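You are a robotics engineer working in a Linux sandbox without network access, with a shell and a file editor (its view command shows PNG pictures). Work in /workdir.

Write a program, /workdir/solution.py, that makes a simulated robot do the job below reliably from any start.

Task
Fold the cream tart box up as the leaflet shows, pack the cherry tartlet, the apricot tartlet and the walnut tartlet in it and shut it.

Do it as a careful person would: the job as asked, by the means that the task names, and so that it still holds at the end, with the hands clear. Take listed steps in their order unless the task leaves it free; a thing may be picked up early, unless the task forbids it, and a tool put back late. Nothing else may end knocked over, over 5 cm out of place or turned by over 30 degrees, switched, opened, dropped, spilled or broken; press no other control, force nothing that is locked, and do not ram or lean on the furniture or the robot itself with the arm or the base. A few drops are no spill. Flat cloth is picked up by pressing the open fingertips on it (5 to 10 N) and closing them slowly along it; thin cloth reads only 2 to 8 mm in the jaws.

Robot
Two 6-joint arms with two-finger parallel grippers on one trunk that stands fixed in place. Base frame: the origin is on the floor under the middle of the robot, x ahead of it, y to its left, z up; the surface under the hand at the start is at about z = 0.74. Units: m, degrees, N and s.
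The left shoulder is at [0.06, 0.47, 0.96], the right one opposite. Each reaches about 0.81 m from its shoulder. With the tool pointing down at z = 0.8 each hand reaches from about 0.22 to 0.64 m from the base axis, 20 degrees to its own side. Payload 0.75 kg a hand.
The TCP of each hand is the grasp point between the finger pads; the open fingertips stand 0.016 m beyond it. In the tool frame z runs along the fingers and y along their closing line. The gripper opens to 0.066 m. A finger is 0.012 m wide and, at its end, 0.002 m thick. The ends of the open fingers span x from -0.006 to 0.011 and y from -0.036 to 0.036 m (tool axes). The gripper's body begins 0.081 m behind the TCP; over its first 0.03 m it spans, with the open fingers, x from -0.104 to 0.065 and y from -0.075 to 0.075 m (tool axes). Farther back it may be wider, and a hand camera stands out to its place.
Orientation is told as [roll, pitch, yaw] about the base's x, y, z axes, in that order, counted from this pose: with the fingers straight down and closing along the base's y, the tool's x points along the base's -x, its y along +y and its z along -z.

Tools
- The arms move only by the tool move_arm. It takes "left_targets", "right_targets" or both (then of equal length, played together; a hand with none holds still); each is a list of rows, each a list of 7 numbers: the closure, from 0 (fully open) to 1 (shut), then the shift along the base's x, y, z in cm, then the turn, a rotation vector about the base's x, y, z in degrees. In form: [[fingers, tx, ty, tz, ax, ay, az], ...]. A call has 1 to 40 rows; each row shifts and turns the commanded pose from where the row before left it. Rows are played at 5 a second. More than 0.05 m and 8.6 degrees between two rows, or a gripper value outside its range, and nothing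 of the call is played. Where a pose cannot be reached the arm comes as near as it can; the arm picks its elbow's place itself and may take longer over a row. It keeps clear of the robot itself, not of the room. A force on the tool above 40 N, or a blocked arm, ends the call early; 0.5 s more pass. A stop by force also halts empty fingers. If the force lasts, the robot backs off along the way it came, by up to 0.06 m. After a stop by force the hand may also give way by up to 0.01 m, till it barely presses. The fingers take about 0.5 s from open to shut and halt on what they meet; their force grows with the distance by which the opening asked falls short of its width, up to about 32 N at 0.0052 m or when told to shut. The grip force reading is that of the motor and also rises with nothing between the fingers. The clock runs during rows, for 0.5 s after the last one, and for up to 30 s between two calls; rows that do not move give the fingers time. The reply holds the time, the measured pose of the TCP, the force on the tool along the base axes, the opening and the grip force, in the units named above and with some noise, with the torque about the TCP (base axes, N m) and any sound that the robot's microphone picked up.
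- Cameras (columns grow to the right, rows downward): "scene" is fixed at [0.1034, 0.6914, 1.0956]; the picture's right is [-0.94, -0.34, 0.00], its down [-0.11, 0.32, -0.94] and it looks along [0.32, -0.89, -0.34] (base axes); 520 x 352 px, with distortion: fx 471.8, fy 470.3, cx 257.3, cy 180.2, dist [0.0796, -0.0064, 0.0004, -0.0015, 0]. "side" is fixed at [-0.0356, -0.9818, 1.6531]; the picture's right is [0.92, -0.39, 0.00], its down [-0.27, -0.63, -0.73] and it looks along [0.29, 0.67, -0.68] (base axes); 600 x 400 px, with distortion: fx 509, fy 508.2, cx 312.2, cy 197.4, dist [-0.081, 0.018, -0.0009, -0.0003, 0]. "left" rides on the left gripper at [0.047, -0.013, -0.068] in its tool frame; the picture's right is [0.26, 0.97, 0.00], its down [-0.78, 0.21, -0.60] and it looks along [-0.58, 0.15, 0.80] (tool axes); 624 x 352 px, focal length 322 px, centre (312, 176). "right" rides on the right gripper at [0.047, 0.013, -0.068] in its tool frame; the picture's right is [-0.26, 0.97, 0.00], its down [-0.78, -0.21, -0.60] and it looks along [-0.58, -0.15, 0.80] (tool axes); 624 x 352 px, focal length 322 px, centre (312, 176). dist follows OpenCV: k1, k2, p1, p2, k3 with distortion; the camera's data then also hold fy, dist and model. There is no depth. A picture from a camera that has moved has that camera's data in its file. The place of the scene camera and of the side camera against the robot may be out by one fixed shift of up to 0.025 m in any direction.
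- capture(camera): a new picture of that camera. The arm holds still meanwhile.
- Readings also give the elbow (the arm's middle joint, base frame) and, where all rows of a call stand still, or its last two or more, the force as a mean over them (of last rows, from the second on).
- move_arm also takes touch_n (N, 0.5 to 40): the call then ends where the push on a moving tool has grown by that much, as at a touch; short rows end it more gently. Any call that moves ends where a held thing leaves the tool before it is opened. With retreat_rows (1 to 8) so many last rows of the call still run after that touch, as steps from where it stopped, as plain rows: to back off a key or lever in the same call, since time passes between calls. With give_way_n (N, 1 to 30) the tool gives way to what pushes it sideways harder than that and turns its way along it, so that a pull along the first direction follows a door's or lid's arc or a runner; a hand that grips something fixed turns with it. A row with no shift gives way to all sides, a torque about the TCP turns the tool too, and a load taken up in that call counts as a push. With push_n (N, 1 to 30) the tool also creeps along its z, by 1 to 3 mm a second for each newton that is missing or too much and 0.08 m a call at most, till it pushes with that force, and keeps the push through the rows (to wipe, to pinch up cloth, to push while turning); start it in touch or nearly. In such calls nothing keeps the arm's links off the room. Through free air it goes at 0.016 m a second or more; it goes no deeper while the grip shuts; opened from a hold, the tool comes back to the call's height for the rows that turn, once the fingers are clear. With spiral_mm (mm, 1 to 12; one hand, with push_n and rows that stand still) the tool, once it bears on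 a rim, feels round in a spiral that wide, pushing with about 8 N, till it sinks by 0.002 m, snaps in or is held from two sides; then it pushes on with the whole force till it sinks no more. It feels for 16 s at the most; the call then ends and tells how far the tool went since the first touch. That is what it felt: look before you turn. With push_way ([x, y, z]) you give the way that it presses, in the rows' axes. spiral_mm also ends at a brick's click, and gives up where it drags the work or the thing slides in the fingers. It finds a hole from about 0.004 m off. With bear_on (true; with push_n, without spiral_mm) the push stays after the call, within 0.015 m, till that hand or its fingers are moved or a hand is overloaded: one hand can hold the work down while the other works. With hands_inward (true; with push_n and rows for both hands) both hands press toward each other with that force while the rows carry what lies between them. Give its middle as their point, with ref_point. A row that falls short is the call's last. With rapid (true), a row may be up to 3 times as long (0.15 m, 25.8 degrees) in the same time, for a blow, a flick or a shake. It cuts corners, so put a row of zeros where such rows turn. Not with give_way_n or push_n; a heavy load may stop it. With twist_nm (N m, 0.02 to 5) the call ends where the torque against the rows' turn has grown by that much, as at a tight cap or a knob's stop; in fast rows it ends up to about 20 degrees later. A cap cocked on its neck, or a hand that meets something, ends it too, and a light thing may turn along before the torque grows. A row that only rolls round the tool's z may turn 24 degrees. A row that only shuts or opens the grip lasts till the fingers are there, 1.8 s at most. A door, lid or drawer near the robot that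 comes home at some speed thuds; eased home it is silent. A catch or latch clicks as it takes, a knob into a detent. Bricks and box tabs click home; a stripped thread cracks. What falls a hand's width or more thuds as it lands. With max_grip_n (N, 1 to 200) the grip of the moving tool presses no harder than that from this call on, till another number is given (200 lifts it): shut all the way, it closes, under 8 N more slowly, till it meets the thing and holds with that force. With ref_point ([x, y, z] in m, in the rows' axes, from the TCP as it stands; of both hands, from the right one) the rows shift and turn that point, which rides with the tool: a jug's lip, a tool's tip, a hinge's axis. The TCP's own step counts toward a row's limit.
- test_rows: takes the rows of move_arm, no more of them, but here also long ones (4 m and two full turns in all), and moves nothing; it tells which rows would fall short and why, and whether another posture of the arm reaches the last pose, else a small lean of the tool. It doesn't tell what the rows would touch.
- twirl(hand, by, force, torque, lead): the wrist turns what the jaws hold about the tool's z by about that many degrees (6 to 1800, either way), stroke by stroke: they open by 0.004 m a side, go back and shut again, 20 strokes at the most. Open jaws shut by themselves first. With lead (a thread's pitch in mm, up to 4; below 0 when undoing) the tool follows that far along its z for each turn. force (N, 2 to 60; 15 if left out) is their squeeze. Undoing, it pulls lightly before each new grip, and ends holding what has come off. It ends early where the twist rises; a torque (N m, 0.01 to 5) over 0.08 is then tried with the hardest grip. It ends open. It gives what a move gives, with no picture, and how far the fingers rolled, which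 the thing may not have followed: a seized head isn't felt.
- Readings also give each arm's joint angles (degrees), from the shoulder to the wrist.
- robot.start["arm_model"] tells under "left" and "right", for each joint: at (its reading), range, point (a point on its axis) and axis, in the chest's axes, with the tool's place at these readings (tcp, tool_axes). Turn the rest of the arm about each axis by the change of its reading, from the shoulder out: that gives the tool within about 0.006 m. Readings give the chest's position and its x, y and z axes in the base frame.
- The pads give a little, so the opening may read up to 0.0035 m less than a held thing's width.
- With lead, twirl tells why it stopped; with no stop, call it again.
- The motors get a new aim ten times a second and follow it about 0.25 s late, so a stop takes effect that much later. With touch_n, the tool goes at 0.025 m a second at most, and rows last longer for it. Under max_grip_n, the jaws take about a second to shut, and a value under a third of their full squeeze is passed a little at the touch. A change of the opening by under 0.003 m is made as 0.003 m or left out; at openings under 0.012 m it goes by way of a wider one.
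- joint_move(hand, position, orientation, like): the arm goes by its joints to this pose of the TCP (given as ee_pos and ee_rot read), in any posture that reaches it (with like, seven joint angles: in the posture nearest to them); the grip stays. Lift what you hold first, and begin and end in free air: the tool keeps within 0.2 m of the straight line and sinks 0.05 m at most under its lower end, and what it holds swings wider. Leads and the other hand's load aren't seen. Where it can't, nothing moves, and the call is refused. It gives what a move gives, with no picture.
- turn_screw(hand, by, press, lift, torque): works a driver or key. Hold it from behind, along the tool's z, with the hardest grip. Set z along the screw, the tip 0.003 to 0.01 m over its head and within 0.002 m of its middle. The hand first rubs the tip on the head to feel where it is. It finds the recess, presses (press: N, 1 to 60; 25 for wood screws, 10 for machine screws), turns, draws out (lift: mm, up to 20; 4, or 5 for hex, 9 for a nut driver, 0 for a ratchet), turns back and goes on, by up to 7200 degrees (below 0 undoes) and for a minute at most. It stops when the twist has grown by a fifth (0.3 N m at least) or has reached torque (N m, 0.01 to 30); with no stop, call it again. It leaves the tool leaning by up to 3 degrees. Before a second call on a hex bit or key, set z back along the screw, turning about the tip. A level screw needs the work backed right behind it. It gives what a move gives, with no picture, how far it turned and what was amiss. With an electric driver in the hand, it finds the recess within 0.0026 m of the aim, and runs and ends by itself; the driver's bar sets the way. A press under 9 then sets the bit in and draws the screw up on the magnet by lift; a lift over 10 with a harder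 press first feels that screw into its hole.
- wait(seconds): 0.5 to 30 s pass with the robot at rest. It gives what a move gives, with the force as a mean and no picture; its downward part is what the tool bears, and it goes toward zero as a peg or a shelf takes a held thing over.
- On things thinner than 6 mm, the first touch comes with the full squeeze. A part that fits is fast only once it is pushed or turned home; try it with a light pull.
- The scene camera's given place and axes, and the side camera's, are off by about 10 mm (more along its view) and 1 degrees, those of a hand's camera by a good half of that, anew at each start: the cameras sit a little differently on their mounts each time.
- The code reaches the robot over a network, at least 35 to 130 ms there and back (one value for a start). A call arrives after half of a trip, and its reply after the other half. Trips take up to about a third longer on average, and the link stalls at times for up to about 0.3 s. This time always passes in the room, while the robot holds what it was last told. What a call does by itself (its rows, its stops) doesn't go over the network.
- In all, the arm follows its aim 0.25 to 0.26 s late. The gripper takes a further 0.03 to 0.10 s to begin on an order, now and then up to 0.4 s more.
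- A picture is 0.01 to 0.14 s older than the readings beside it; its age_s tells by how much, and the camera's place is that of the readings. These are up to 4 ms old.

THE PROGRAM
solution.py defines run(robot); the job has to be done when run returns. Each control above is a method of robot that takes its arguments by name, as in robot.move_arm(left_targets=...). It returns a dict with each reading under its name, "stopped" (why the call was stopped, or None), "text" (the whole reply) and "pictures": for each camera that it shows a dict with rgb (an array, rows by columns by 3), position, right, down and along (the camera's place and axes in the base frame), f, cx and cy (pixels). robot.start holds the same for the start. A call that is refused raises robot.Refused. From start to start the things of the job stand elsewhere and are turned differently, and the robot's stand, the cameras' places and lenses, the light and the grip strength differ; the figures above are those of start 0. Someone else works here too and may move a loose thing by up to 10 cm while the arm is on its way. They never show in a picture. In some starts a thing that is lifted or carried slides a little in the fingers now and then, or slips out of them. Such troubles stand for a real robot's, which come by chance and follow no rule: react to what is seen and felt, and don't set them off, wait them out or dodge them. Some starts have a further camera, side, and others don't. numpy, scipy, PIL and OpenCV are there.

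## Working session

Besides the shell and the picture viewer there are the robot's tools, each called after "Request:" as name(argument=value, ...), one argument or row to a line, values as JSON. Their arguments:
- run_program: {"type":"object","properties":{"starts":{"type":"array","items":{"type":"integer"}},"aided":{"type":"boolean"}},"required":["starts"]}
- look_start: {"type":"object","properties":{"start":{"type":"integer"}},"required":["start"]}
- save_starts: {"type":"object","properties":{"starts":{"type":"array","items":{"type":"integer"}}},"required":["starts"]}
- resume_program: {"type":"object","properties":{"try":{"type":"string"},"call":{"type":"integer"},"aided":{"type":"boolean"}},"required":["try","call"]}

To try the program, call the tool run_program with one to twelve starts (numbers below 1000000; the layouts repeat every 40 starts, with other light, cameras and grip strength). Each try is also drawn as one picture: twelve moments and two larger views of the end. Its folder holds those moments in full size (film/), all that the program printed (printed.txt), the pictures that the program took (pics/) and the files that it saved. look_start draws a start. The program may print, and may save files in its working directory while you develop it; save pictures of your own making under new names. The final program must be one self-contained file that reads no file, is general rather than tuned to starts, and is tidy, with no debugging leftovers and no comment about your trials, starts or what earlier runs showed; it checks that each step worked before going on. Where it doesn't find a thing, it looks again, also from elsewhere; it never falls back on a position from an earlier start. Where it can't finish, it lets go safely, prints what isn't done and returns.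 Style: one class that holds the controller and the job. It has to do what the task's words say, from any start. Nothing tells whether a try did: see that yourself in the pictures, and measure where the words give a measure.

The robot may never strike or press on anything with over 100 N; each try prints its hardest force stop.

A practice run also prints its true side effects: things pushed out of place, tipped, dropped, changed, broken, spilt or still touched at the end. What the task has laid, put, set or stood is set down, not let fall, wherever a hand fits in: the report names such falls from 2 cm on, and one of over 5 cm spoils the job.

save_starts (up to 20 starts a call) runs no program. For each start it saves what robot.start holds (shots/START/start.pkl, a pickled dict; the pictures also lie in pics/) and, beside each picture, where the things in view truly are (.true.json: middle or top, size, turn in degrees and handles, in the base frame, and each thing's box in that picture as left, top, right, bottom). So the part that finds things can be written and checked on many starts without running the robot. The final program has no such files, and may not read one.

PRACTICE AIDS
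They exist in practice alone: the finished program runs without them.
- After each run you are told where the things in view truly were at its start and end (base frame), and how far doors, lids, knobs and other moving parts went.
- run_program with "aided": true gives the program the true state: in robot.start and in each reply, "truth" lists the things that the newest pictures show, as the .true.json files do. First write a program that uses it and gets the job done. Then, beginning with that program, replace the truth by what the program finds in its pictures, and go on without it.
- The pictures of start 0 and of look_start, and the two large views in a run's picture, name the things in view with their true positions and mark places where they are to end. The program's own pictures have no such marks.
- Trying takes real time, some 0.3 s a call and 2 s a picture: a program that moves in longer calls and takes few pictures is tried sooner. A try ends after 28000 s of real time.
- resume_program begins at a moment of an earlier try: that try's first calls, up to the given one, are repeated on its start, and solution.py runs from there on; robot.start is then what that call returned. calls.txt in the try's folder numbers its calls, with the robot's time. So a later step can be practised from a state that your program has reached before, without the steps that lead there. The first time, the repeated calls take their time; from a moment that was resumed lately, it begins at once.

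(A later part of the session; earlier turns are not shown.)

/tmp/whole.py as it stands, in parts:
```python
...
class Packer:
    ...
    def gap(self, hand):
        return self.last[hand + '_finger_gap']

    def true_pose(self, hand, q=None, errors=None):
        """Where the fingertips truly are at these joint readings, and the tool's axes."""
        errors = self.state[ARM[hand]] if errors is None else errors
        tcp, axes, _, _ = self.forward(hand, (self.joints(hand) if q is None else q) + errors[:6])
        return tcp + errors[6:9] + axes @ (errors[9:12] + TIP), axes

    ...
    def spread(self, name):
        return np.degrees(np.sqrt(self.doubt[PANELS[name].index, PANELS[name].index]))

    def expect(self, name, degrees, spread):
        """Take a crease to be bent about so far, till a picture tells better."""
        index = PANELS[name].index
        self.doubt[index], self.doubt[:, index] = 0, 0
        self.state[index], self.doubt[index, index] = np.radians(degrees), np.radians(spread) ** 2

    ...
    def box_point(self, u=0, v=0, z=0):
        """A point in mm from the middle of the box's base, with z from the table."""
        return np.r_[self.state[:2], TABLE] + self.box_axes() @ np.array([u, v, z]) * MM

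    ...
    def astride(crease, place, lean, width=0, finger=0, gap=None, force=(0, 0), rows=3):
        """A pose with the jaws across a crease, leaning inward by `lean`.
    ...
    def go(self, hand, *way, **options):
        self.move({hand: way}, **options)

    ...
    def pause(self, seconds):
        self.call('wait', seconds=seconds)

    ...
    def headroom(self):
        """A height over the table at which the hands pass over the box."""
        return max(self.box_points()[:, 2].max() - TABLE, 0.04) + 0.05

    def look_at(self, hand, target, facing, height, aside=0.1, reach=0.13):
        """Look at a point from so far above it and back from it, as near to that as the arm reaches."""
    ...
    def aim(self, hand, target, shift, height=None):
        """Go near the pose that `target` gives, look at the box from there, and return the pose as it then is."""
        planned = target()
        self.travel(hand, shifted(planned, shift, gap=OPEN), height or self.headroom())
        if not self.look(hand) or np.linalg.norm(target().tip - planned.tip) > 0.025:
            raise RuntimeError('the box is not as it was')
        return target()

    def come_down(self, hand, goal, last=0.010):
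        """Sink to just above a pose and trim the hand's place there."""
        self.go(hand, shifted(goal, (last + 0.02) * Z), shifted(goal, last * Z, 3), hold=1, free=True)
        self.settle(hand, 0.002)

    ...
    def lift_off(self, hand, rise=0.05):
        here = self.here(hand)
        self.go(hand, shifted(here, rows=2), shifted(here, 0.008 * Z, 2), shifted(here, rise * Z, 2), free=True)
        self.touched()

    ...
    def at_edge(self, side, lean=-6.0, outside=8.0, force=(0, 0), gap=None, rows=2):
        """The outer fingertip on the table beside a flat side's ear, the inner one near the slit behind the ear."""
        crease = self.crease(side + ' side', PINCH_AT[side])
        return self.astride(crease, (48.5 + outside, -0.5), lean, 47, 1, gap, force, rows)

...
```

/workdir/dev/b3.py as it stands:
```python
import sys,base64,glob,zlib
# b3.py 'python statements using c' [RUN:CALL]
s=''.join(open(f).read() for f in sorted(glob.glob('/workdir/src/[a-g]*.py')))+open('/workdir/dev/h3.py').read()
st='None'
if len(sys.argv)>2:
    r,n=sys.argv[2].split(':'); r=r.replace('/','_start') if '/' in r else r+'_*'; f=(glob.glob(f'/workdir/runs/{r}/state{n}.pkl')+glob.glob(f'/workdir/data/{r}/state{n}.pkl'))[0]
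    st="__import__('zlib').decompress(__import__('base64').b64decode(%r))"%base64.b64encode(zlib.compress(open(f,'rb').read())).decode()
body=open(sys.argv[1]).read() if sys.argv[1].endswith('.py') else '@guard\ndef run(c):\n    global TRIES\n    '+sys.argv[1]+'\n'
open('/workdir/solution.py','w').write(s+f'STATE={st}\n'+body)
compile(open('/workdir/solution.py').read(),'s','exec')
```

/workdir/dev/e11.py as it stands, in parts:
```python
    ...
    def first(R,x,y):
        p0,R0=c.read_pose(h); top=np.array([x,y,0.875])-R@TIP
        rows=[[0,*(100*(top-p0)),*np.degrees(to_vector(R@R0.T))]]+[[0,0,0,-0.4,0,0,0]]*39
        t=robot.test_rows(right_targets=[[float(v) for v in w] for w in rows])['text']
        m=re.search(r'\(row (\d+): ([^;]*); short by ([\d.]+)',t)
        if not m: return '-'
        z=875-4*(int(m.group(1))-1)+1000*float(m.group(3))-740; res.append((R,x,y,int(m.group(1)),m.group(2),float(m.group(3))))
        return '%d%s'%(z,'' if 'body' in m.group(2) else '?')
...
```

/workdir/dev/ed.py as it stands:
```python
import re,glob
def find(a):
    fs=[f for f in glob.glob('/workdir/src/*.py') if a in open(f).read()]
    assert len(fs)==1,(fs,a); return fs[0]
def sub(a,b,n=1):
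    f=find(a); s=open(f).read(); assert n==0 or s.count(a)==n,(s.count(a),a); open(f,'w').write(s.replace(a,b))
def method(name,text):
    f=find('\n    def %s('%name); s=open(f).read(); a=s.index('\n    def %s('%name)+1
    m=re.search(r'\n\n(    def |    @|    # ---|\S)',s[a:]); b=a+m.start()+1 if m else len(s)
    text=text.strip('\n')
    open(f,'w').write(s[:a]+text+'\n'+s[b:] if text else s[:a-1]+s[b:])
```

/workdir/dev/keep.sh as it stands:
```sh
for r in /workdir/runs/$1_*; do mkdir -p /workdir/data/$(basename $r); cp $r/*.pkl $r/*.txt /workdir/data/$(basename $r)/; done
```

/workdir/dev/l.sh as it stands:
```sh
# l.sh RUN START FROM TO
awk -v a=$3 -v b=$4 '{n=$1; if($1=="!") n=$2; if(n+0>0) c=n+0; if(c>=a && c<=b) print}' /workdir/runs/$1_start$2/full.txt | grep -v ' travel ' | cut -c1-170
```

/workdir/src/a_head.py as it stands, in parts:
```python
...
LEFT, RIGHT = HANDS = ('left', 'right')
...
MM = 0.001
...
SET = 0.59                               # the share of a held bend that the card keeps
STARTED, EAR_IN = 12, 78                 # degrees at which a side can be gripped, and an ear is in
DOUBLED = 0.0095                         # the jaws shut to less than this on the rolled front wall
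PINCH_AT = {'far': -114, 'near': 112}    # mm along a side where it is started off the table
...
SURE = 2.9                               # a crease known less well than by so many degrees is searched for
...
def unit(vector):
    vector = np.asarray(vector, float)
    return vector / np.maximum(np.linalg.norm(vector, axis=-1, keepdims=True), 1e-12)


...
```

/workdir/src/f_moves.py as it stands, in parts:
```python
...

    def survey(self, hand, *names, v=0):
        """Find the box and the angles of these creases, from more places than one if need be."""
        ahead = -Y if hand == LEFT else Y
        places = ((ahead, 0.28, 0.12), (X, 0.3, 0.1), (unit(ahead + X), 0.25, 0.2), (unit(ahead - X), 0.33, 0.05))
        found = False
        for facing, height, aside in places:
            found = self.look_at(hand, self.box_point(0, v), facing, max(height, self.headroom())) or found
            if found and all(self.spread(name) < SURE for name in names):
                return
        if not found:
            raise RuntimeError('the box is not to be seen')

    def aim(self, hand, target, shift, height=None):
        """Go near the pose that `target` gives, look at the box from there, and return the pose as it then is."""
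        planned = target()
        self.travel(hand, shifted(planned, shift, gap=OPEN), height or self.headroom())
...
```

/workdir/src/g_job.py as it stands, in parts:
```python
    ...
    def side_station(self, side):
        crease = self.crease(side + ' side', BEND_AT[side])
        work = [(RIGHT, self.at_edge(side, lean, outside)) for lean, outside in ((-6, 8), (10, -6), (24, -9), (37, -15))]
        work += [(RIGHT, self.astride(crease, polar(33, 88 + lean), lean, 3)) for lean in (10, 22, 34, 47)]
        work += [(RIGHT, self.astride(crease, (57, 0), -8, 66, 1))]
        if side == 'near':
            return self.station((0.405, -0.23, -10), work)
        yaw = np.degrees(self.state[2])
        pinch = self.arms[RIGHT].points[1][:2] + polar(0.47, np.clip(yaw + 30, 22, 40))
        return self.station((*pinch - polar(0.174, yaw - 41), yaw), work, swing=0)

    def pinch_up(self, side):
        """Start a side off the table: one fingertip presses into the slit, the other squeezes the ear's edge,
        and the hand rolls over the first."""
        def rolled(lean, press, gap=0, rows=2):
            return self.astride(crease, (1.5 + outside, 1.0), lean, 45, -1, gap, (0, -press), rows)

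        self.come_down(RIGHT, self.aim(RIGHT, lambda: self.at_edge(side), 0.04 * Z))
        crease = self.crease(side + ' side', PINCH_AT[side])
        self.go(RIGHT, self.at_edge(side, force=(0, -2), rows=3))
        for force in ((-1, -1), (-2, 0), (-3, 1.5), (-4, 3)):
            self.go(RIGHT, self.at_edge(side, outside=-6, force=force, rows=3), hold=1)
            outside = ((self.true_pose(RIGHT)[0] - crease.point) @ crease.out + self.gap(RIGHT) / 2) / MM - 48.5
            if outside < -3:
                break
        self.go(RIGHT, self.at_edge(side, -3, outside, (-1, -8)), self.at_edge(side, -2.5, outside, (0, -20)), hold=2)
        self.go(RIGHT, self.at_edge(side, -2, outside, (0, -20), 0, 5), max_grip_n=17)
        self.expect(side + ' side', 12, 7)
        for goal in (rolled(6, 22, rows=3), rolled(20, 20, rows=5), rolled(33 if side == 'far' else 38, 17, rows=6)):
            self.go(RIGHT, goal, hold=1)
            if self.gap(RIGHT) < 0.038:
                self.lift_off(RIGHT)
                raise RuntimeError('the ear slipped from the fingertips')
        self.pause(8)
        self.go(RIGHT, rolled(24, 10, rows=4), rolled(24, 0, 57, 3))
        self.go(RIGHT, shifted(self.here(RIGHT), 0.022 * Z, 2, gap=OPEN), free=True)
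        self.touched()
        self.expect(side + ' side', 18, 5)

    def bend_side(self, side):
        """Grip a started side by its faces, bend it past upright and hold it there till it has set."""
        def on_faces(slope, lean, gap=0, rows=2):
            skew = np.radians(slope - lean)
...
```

```bash
cd /workdir && sh dev/l.sh 076 14 28 42 | cut -c1-120; grep '^S1' runs/076_start31/out.txt; cat > dev/e50.py <<'E'
from ed import *
method('pinch_up','''
    def pinch_up(self, side):
        """Start a side off the table: one fingertip presses into the slit, the other squeezes the ear's edge,
        and the hand rolls over the first. To free that again, the hand rolls back over the other, set on the ear."""
        def rolled(lean, press, gap=0, rows=4):
            return self.astride(crease, (1.5 + outside, 0), lean, gap or 45, -1, gap, (0, -press), rows)

        self.come_down(RIGHT, self.aim(RIGHT, lambda: self.at_edge(side), 0.04 * Z))
        crease = self.crease(side + ' side', PINCH_AT[side])
        self.go(RIGHT, self.at_edge(side, force=(0, -2), rows=3))
        for force in ((-1, -1), (-2, 0), (-3, 1.5), (-4, 3)):
            self.go(RIGHT, self.at_edge(side, outside=-6, force=force, rows=3), hold=1)
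            outside = ((self.true_pose(RIGHT)[0] - crease.point) @ crease.out + self.gap(RIGHT) / 2) / MM - 48.5
            if outside < -3:
                break
        self.go(RIGHT, self.at_edge(side, -3, outside, (-1, -8)), self.at_edge(side, -2.5, outside, (0, -20)), hold=2)
        self.go(RIGHT, self.at_edge(side, -2, outside, (0, -20), 0, 5), max_grip_n=17)
        self.expect(side + ' side', 12, 7)
        for lean, press, seconds in ((6, 21, 0), (17, 19, 0), (27, 17, 5), (33, 15, 5)):
            self.go(RIGHT, rolled(lean, press), hold=1)
            if self.gap(RIGHT) < 0.038:
                self.lift_off(RIGHT)
                raise RuntimeError('the ear slipped from the fingertips')
            if seconds:
                self.pause(seconds)
        self.go(RIGHT, rolled(33, 4, 53, 3), rolled(37, 2, 53, 2), rolled(37, 2, 33), rolled(4, 5, 33, 8))
        self.go(RIGHT, *[self.astride(crease, (34.5 + outside, 1.5), lean, 33, 1, force=(0, -8)) for lean in (-3, -14)], hold=1)
        self.go(RIGHT, self.astride(crease, (32 + outside, 16), -10, 33, 1, rows=6))
        self.lift_off(RIGHT, 0.025)
        self.expect(side + ' side', 18, 5)
''')
sub("for lean, outside in ((-6, 8), (10, -6)","for lean, outside in ((-6, 8), (-14, -14), (10, -6)")
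method('survey','''
    def survey(self, hand, *names, v=0):
        """Find the box and the angles of these creases, from more places than one if need be."""
        ahead = -Y if hand == LEFT else Y
        places = ((ahead, 0.28, 0.12), (X, 0.3, 0.1), (unit(ahead + X), 0.25, 0.2), (unit(ahead - X), 0.33, 0.05))
        found = False
        for reach in (0.13, 0.25):
            for facing, height, aside in places:
                found = self.look_at(hand, self.box_point(0, v), facing, max(height, self.headroom()), aside, reach) or found
                if found and all(self.spread(name) < SURE for name in names):
                    return
            if found:
                return
        raise RuntimeError('the box is not to be seen')
''')
E
echo
```

```text
28 settle r [130 -114 13] e [-1 0 0] F [7 1 -3] g 47.1 | [2 1 0]  
29 pinch_up r [130 -114 3] e [-1 0 0] F [1 1 3] g 46.7 | [2 1 0]  
30 pinch_up r [115 -114 3] e [-2 0 -1] F [8 2 -2] g 47.1 | [-4 2 0]  
31 pinch_up r [114 -114 2] e [-1 0 -1] F [6 1 13] g 47.1 | [-4 2 -1]  fbe=2
32 pinch_up r [114 -115 0] e [-1 -1 -2] F [5 2 11] g 43.7 | [-5 2 -1]  fbe=-0
33 pinch_up r [111 -116 2] e [-3 -2 -3] F [8 3 11] g 43.7 | [-7 2 -1]  fs=5
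34 pinch_up r [107 -117 8] e [-5 -3 -2] F [9 2 11] g 43.3 | [-10 2 -2]  fs=18 fbe=-2
  ! 35 stopped in row 7 (right hand): the held thing left the tool; the commanded pose is now the  
37 pinch_up r [98 -114 4] e [-13 0 -11] F [0 -1 1] g 0.0 | [2 0 0]  fs=7
38 lift_off r [110 -113 65] e [0 1 0] F [0 0 -4] g 0.0 | [2 0 0]  
While trying to raise the far side: the ear slipped from the fingertips.
39 withdraw r [81 -109 116] e [-2 5 -1] F [4 1 -2] g 16.0 | [2 0 0]  
42 LOOK r  182/183 [-0.9 -3.5 -0.1] 
S1 @48 t126 [408 -229 -10] err[-4 -2 0] fs=80
```

```bash
cd /workdir && PYTHONPATH=dev python3 dev/e50.py && python3 dev/b3.py 'TRIES=1; c.job(2)' 076/31:48
```

```text
(no output)
```

Request:
resume_program(
  try="076_start31",
  call=48,
  aided=true,
)

```text
start 31: the program ran to its end; ended at 182 s after 27 calls; force stops 0; side effects: none; picture: runs/077_start31/film.png
truly, at the start (base frame, m): cream tart box middle [0.357, -0.037, 0.741], turned -164.0 degrees; cherry tartlet middle [0.27, 0.222, 0.754], turned -12.0 degrees; cream tart box inside top [0.358, -0.038, 0.743], turned -164.0 degrees; apricot tartlet middle [0.291, 0.302, 0.754], turned 28.0 degrees; walnut tartlet middle [0.312, 0.381, 0.754], turned 68.0 degrees; cream tart box right side middle [0.24, -0.071, 0.741], turned to 0.0 degrees (shut 90.0, open 0.0); cream tart box front wall middle [0.324, 0.075, 0.741], turned to -0.0 degrees (shut 90.0, open 0.0); cream tart box right front ear middle [0.207, 0.042, 0.741], turned to -0.0 degrees (shut 90.0, open 0.0); cream tart box wall top middle [0.317, 0.103, 0.741], turned to -0.0 degrees (shut 90.0, open 0.0); black baking tray middle [0.291, 0.302, 0.746], turned -12.0 degrees; cream tart box inner wall middle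 [0.309, 0.129, 0.741], turned to 0.0 degrees (shut 90.0, open 0.0); cream tart box back wall middle [0.39, -0.149, 0.741], turned to -0.0 degrees (shut 90.0, open 0.0); cream tart box right back ear middle [0.272, -0.183, 0.741], turned to 0.0 degrees (shut 90.0, open 0.0); cream tart box left side middle [0.475, -0.002, 0.741], turned to 0.0 degrees (shut 90.0, open 0.0); cream tart box left front ear middle [0.442, 0.11, 0.741], turned to -0.0 degrees (shut 90.0, open 0.0); cream tart box left back ear middle [0.508, -0.114, 0.741], turned to 0.0 degrees (shut 90.0, open 0.0)
truly, at the end (base frame, m): cream tart box middle [0.416, -0.231, 0.742], turned 169.0 degrees; cherry tartlet middle [0.27, 0.222, 0.754], turned -12.0 degrees; cream tart box inside top [0.416, -0.233, 0.743], turned 169.0 degrees; apricot tartlet middle [0.291, 0.302, 0.754], turned 28.0 degrees; walnut tartlet middle [0.312, 0.381, 0.754], turned 68.0 degrees; cream tart box right back ear middle [0.274, -0.322, 0.746], turned to 0.3 degrees (shut 90.0, open 0.0); black baking tray middle [0.291, 0.302, 0.746], turned -12.0 degrees; cream tart box right side middle [0.296, -0.208, 0.746], turned to 10.0 degrees (shut 90.0, open 0.0); cream tart box back wall middle [0.394, -0.346, 0.742], turned to -0.0 degrees (shut 90.0, open 0.0); cream tart box right lid wing middle [0.262, -0.437, 0.742], turned to 0.3 degrees (shut 90.0, open 0.0); cream tart box left back ear middle [0.495, -0.365, 0.766], turned to -1.4 degrees (shut 90.0, open 0.0); cream tart box lid middle [0.373, -0.455, 0.741], turned to 0.0 degrees (shut 90.0, open 0.0); cream tart box left side middle [0.517, -0.251, 0.766], turned to 79.7 degrees (shut 90.0, open 0.0); cream tart box right front ear middle [0.319, -0.093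, 0.746], turned to -0.5 degrees (shut 90.0, open 0.0); cream tart box front wall middle [0.439, -0.117, 0.742], turned to 0.4 degrees (shut 90.0, open 0.0); cream tart box wall top middle [0.444, -0.089, 0.742], turned to 0.2 degrees (shut 90.0, open 0.0)
truly, parts that move: cream tart box right side turns from 90 (shut) to 0 (open) degrees: 0 at the start, 0 to 29.8 on the way, 10 at the end; cream tart box front wall turns from 90 (shut) to 0 (open) degrees: -0 at the start, -0 to 0.6 on the way, 0.4 at the end; cream tart box right front ear turns from 90 (shut) to 0 (open) degrees: -0 at the start, -0.5 to 7.6 on the way, -0.5 at the end; cream tart box wall top turns from 90 (shut) to 0 (open) degrees: -0 at the start, -0 to 0.2 on the way, 0.2 at the end; cream tart box inner wall turns from 90 (shut) to 0 (open) degrees: 0 at the start, 0 to 0 on the way, -0 at the end; cream tart box back wall turns from 90 (shut) to 0 (open) degrees: -0 at the start, -1 to 0.4 on the way, -0 at the end; cream tart box right back ear turns from 90 (shut) to 0 (open) degrees: 0 at the start, 0 to 0.3 on the way, 0.3 at the end; cream tart box left side turns from 90 (shut) to 0 (open) degrees: 0 at the start, 0 to 135.3 on the way, 79.7 at the end
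```

```bash
cd /workdir && sh dev/l.sh 077 31 50 90 | cut -c1-120
```

```text
50 LOOK r  54/54 [-4.6 -1.4 -0.3] 
51 come_down r [-130 110 12] e [0 -2 -2] F [-1 0 2] g 46.6 | [4 2 0]  
52 settle r [-129 113 17] e [1 1 3] F [1 2 -3] g 46.6 | [4 2 0]  
53 settle r [-131 109 12] e [0 -3 -1] F [-1 -2 2] g 46.6 | [4 2 0]  
54 settle r [-130 113 14] e [1 1 0] F [-1 -4 2] g 46.6 | [4 2 0]  
55 pinch_up r [-131 108 2] e [-1 -4 -1] F [-1 -3 9] g 46.6 | [4 2 0]  
56 pinch_up r [-113 110 4] e [3 -2 1] F [-2 -4 1] g 46.6 | [11 0 -1]  
57 pinch_up r [-114 110 2] e [-1 -2 0] F [-3 -3 23] g 46.4 | [11 0 -1]  
58 pinch_up r [-114 109 2] e [-1 -3 0] F [-3 -5 22] g 45.7 | [11 0 -1]  
59 pinch_up r [-114 109 5] e [-2 -3 1] F [-6 -9 26] g 45.5 | [11 0 -1]  ns=7 nfe=3
60 pinch_up r [-113 110 10] e [-1 -2 1] F [-8 -11 27] g 45.4 | [11 0 -1]  ns=16 nfe=7
61 pinch_up r [-112 110 13] e [-3 -2 1] F [-8 -8 26] g 43.7 | [11 0 -1] 1 ns=24
63 pinch_up r [-110 111 16] e [-1 -1 2] F [-7 -7 24] g 43.7 | [12 2 0] 1 ns=30
65 pinch_up r [-108 111 3] e [-2 -1 0] F [1 5 4] g 33.8 | [12 3 -1] 3 ns=5 nfe=0
66 pinch_up r [-108 111 7] e [-1 -1 0] F [1 5 4] g 34.0 | [12 3 -1] 4 
67 pinch_up r [-104 111 20] e [0 -1 0] F [-1 0 -4] g 34.2 | [13 2 0]  ns=10
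68 lift_off r [-103 112 46] e [1 0 1] F [0 -1 -3] g 34.2 | [13 2 0]  
70 LOOK r  73/79 [-3.7 -1.9 0.7] 
While trying to raise the near side: the near side still lies flat.
71 withdraw r [-136 20 114] e [0 1 0] F [0 0 -2] g 66.1 | [3 3 -1]  
74 LOOK r  149/154 [-5.5 -3.4 -0.1] 
GAVE UP 75 could not raise the near side [416 -231 -11] err[-6 -3 0] ns=10
```

```bash
cd /workdir && cat > dev/e51.py <<'E'
from ed import *
sub("""        for lean, press, seconds in ((6, 21, 0), (17, 19, 0), (27, 17, 5), (33, 15, 5)):""","""        peak = 33 if side == 'far' else 43
        for lean, press, seconds in ((6, 21, 0), (17, 19, 0), (peak - 7, 17, 4), (peak, 15, 6)):""")
sub("""        self.go(RIGHT, rolled(33, 4, 53, 3), rolled(37, 2, 53, 2), rolled(37, 2, 33), rolled(4, 5, 33, 8))
        self.go(RIGHT, *[self.astride(crease, (34.5 + outside, 1.5), lean, 33, 1, force=(0, -8)) for lean in (-3, -14)], hold=1)
        self.go(RIGHT, self.astride(crease, (32 + outside, 16), -10, 33, 1, rows=6))
        self.lift_off(RIGHT, 0.025)
""","""        if side == 'far':
            self.go(RIGHT, rolled(24, 10), rolled(24, 0, 53, 3))
        else:
            self.go(RIGHT, rolled(peak, 3, 53, 5), rolled(peak, 2, 33), rolled(4, 5, 33, 7),
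                    self.astride(crease, (34.5 + outside, 2), -13, 33, 1, force=(0, -8)),
                    self.astride(crease, (32 + outside, 18), -13, 33, 1))
        self.lift_off(RIGHT, 0.025)
""")
sub("STARTED, EAR_IN = 12, 78  ","STARTED, EAR_IN = 9, 78   ")
E
PYTHONPATH=dev python3 dev/e51.py && python3 dev/b3.py 'TRIES=1; c.job(2)' 077/31:75; tail -3 runs/077_start31/calls.txt | cut -c1-150
```

```text
73 178.6 s move_arm
74 178.6 s capture
75 182.3 s move_arm
```

Request:
resume_program(
  try="077_start31",
  call=75,
  aided=true,
)

```text
start 31: the program ran to its end; ended at 211 s after 12 calls; force stops 0; side effects: none; picture: runs/078_start31/film.png
truly, at the start (base frame, m): cream tart box middle [0.357, -0.037, 0.741], turned -164.0 degrees; cherry tartlet middle [0.27, 0.222, 0.754], turned -12.0 degrees; cream tart box inside top [0.358, -0.038, 0.743], turned -164.0 degrees; apricot tartlet middle [0.291, 0.302, 0.754], turned 28.0 degrees; walnut tartlet middle [0.312, 0.381, 0.754], turned 68.0 degrees; cream tart box right side middle [0.24, -0.071, 0.741], turned to 0.0 degrees (shut 90.0, open 0.0); cream tart box front wall middle [0.324, 0.075, 0.741], turned to -0.0 degrees (shut 90.0, open 0.0); cream tart box right front ear middle [0.207, 0.042, 0.741], turned to -0.0 degrees (shut 90.0, open 0.0); cream tart box wall top middle [0.317, 0.103, 0.741], turned to -0.0 degrees (shut 90.0, open 0.0); black baking tray middle [0.291, 0.302, 0.746], turned -12.0 degrees; cream tart box inner wall middle [0.309, 0.129, 0.741], turned to 0.0 degrees (shut 90.0, open 0.0); cream tart box back wall middle [0.39, -0.149, 0.741], turned to -0.0 degrees (shut 90.0, open 0.0); cream tart box right back ear middle [0.272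, -0.183, 0.741], turned to 0.0 degrees (shut 90.0, open 0.0); cream tart box left side middle [0.475, -0.002, 0.741], turned to 0.0 degrees (shut 90.0, open 0.0); cream tart box left front ear middle [0.442, 0.11, 0.741], turned to -0.0 degrees (shut 90.0, open 0.0); cream tart box left back ear middle [0.508, -0.114, 0.741], turned to 0.0 degrees (shut 90.0, open 0.0)
truly, at the end (base frame, m): cream tart box middle [0.477, -0.235, 0.742], turned 172.0 degrees; cherry tartlet middle [0.27, 0.222, 0.754], turned -12.0 degrees; cream tart box inside top [0.477, -0.237, 0.743], turned 172.0 degrees; apricot tartlet middle [0.291, 0.302, 0.754], turned 28.0 degrees; walnut tartlet middle [0.312, 0.381, 0.754], turned 68.0 degrees; cream tart box right back ear middle [0.343, -0.334, 0.754], turned to 0.3 degrees (shut 90.0, open 0.0); black baking tray middle [0.291, 0.302, 0.746], turned -12.0 degrees; cream tart box right side middle [0.359, -0.219, 0.754], turned to 30.3 degrees (shut 90.0, open 0.0); cream tart box right lid wing middle [0.334, -0.449, 0.742], turned to 0.3 degrees (shut 90.0, open 0.0); cream tart box back wall middle [0.461, -0.351, 0.742], turned to -0.0 degrees (shut 90.0, open 0.0); cream tart box right front ear middle [0.375, -0.103, 0.754], turned to -0.5 degrees (shut 90.0, open 0.0); cream tart box lid middle [0.446, -0.462, 0.741], turned to 0.0 degrees (shut 90.0, open 0.0); cream tart box left back ear middle [0.563, -0.365, 0.766], turned to -1.3 degrees (shut 90.0, open 0.0); cream tart box left side middle [0.578, -0.249, 0.766], turned to 79.5 degrees (shut 90.0, open 0.0); cream tart box front wall middle [0.493, -0.12, 0.742], turned to 0.2 degrees (shut 90.0, open 0.0); cream tart box wall top middle [0.497, -0.092, 0.742],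 turned to 0.2 degrees (shut 90.0, open 0.0)
truly, parts that move: cream tart box right side turns from 90 (shut) to 0 (open) degrees: 0 at the start, 0 to 30.3 on the way, 30.3 at the end; cream tart box front wall turns from 90 (shut) to 0 (open) degrees: -0 at the start, -0 to 0.6 on the way, 0.2 at the end; cream tart box right front ear turns from 90 (shut) to 0 (open) degrees: -0 at the start, -0.5 to 7.6 on the way, -0.5 at the end; cream tart box wall top turns from 90 (shut) to 0 (open) degrees: -0 at the start, -0 to 0.2 on the way, 0.2 at the end; cream tart box inner wall turns from 90 (shut) to 0 (open) degrees: 0 at the start, 0 to 0 on the way, -0 at the end; cream tart box back wall turns from 90 (shut) to 0 (open) degrees: -0 at the start, -1 to 0.4 on the way, -0 at the end; cream tart box right back ear turns from 90 (shut) to 0 (open) degrees: 0 at the start, 0 to 0.3 on the way, 0.3 at the end; cream tart box left side turns from 90 (shut) to 0 (open) degrees: 0 at the start, 0 to 79.9 on the way, 79.5 at the end
```

```bash
cd /workdir && sh dev/l.sh 078 31 50 99 | cut -c1-120
```

```text
77 LOOK r  87/93 [-5.1 -2.1 0] 
78 come_down r [-124 17 17] e [0 -3 -1] F [-1 1 2] g 66.1 | [5 3 0]  
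79 settle r [-122 20 18] e [1 0 0] F [-1 -4 1] g 66.1 | [5 3 0]  
  ! 80 stopped in row 25 (right hand): the held thing left the tool; the commanded pose is now th  
82 bend_side r [-66 19 32] e [2 -1 1] F [-5 -4 3] g 0.0 | [65 11 3]  ns=30
While trying to raise the near side: the right hand holds no card.
83 withdraw r [-29 19 75] e [1 0 -1] F [-6 -4 1] g 16.0 | [65 11 3]  
86 LOOK r  167/179 [-7 -3 -0.1] 
GAVE UP 87 could not raise the near side [477 -235 -8] err[-7 -3 0] ns=30
```

```bash
cd /workdir && python3 dev/b3.py 'TRIES=3; c.job()' && UPTO=2 python3 dev/dry.py 15 20 24 31 4 p | sed 's/fold_side.//g'; cat > dev/s.sh <<'E'
# s.sh RUN: troubles of each start of a run
sh /workdir/dev/keep.sh $1
for r in /workdir/runs/$1_*; do echo "== $(basename $r) $(grep -o '^S[0-9]* @[0-9]*' $r/out.txt | sed 's/S[0-9]* @//' | tr '\n' ' ')"; grep -v '^S[0-9]* @' $r/out.txt | grep -v 'click, click' | sed 's/stopped in row//; s/the held thing left the tool.*/LEFT/; s/While trying to/>/' | cut -c1-${2:-130}; done
E
```

```text
15 0:393,-163,-13 0:435,-230,-14 1:360,-230,0 | 
20 0:395,-230,-6 1:360,-230,0 | bend_side/sweep=4 bend_side/rkeep=4
24 0:266,-88,14 0:405,-230,-10 1:360,-230,0 | 
31 0:262,-95,16 0:405,-230,-10 1:360,-230,0 | 
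4 0:273,-181,2 0:395,-260,-6 1:360,-240,0 | bend_side/sweep=-4 bend_side/rkeep=4
59 378
```

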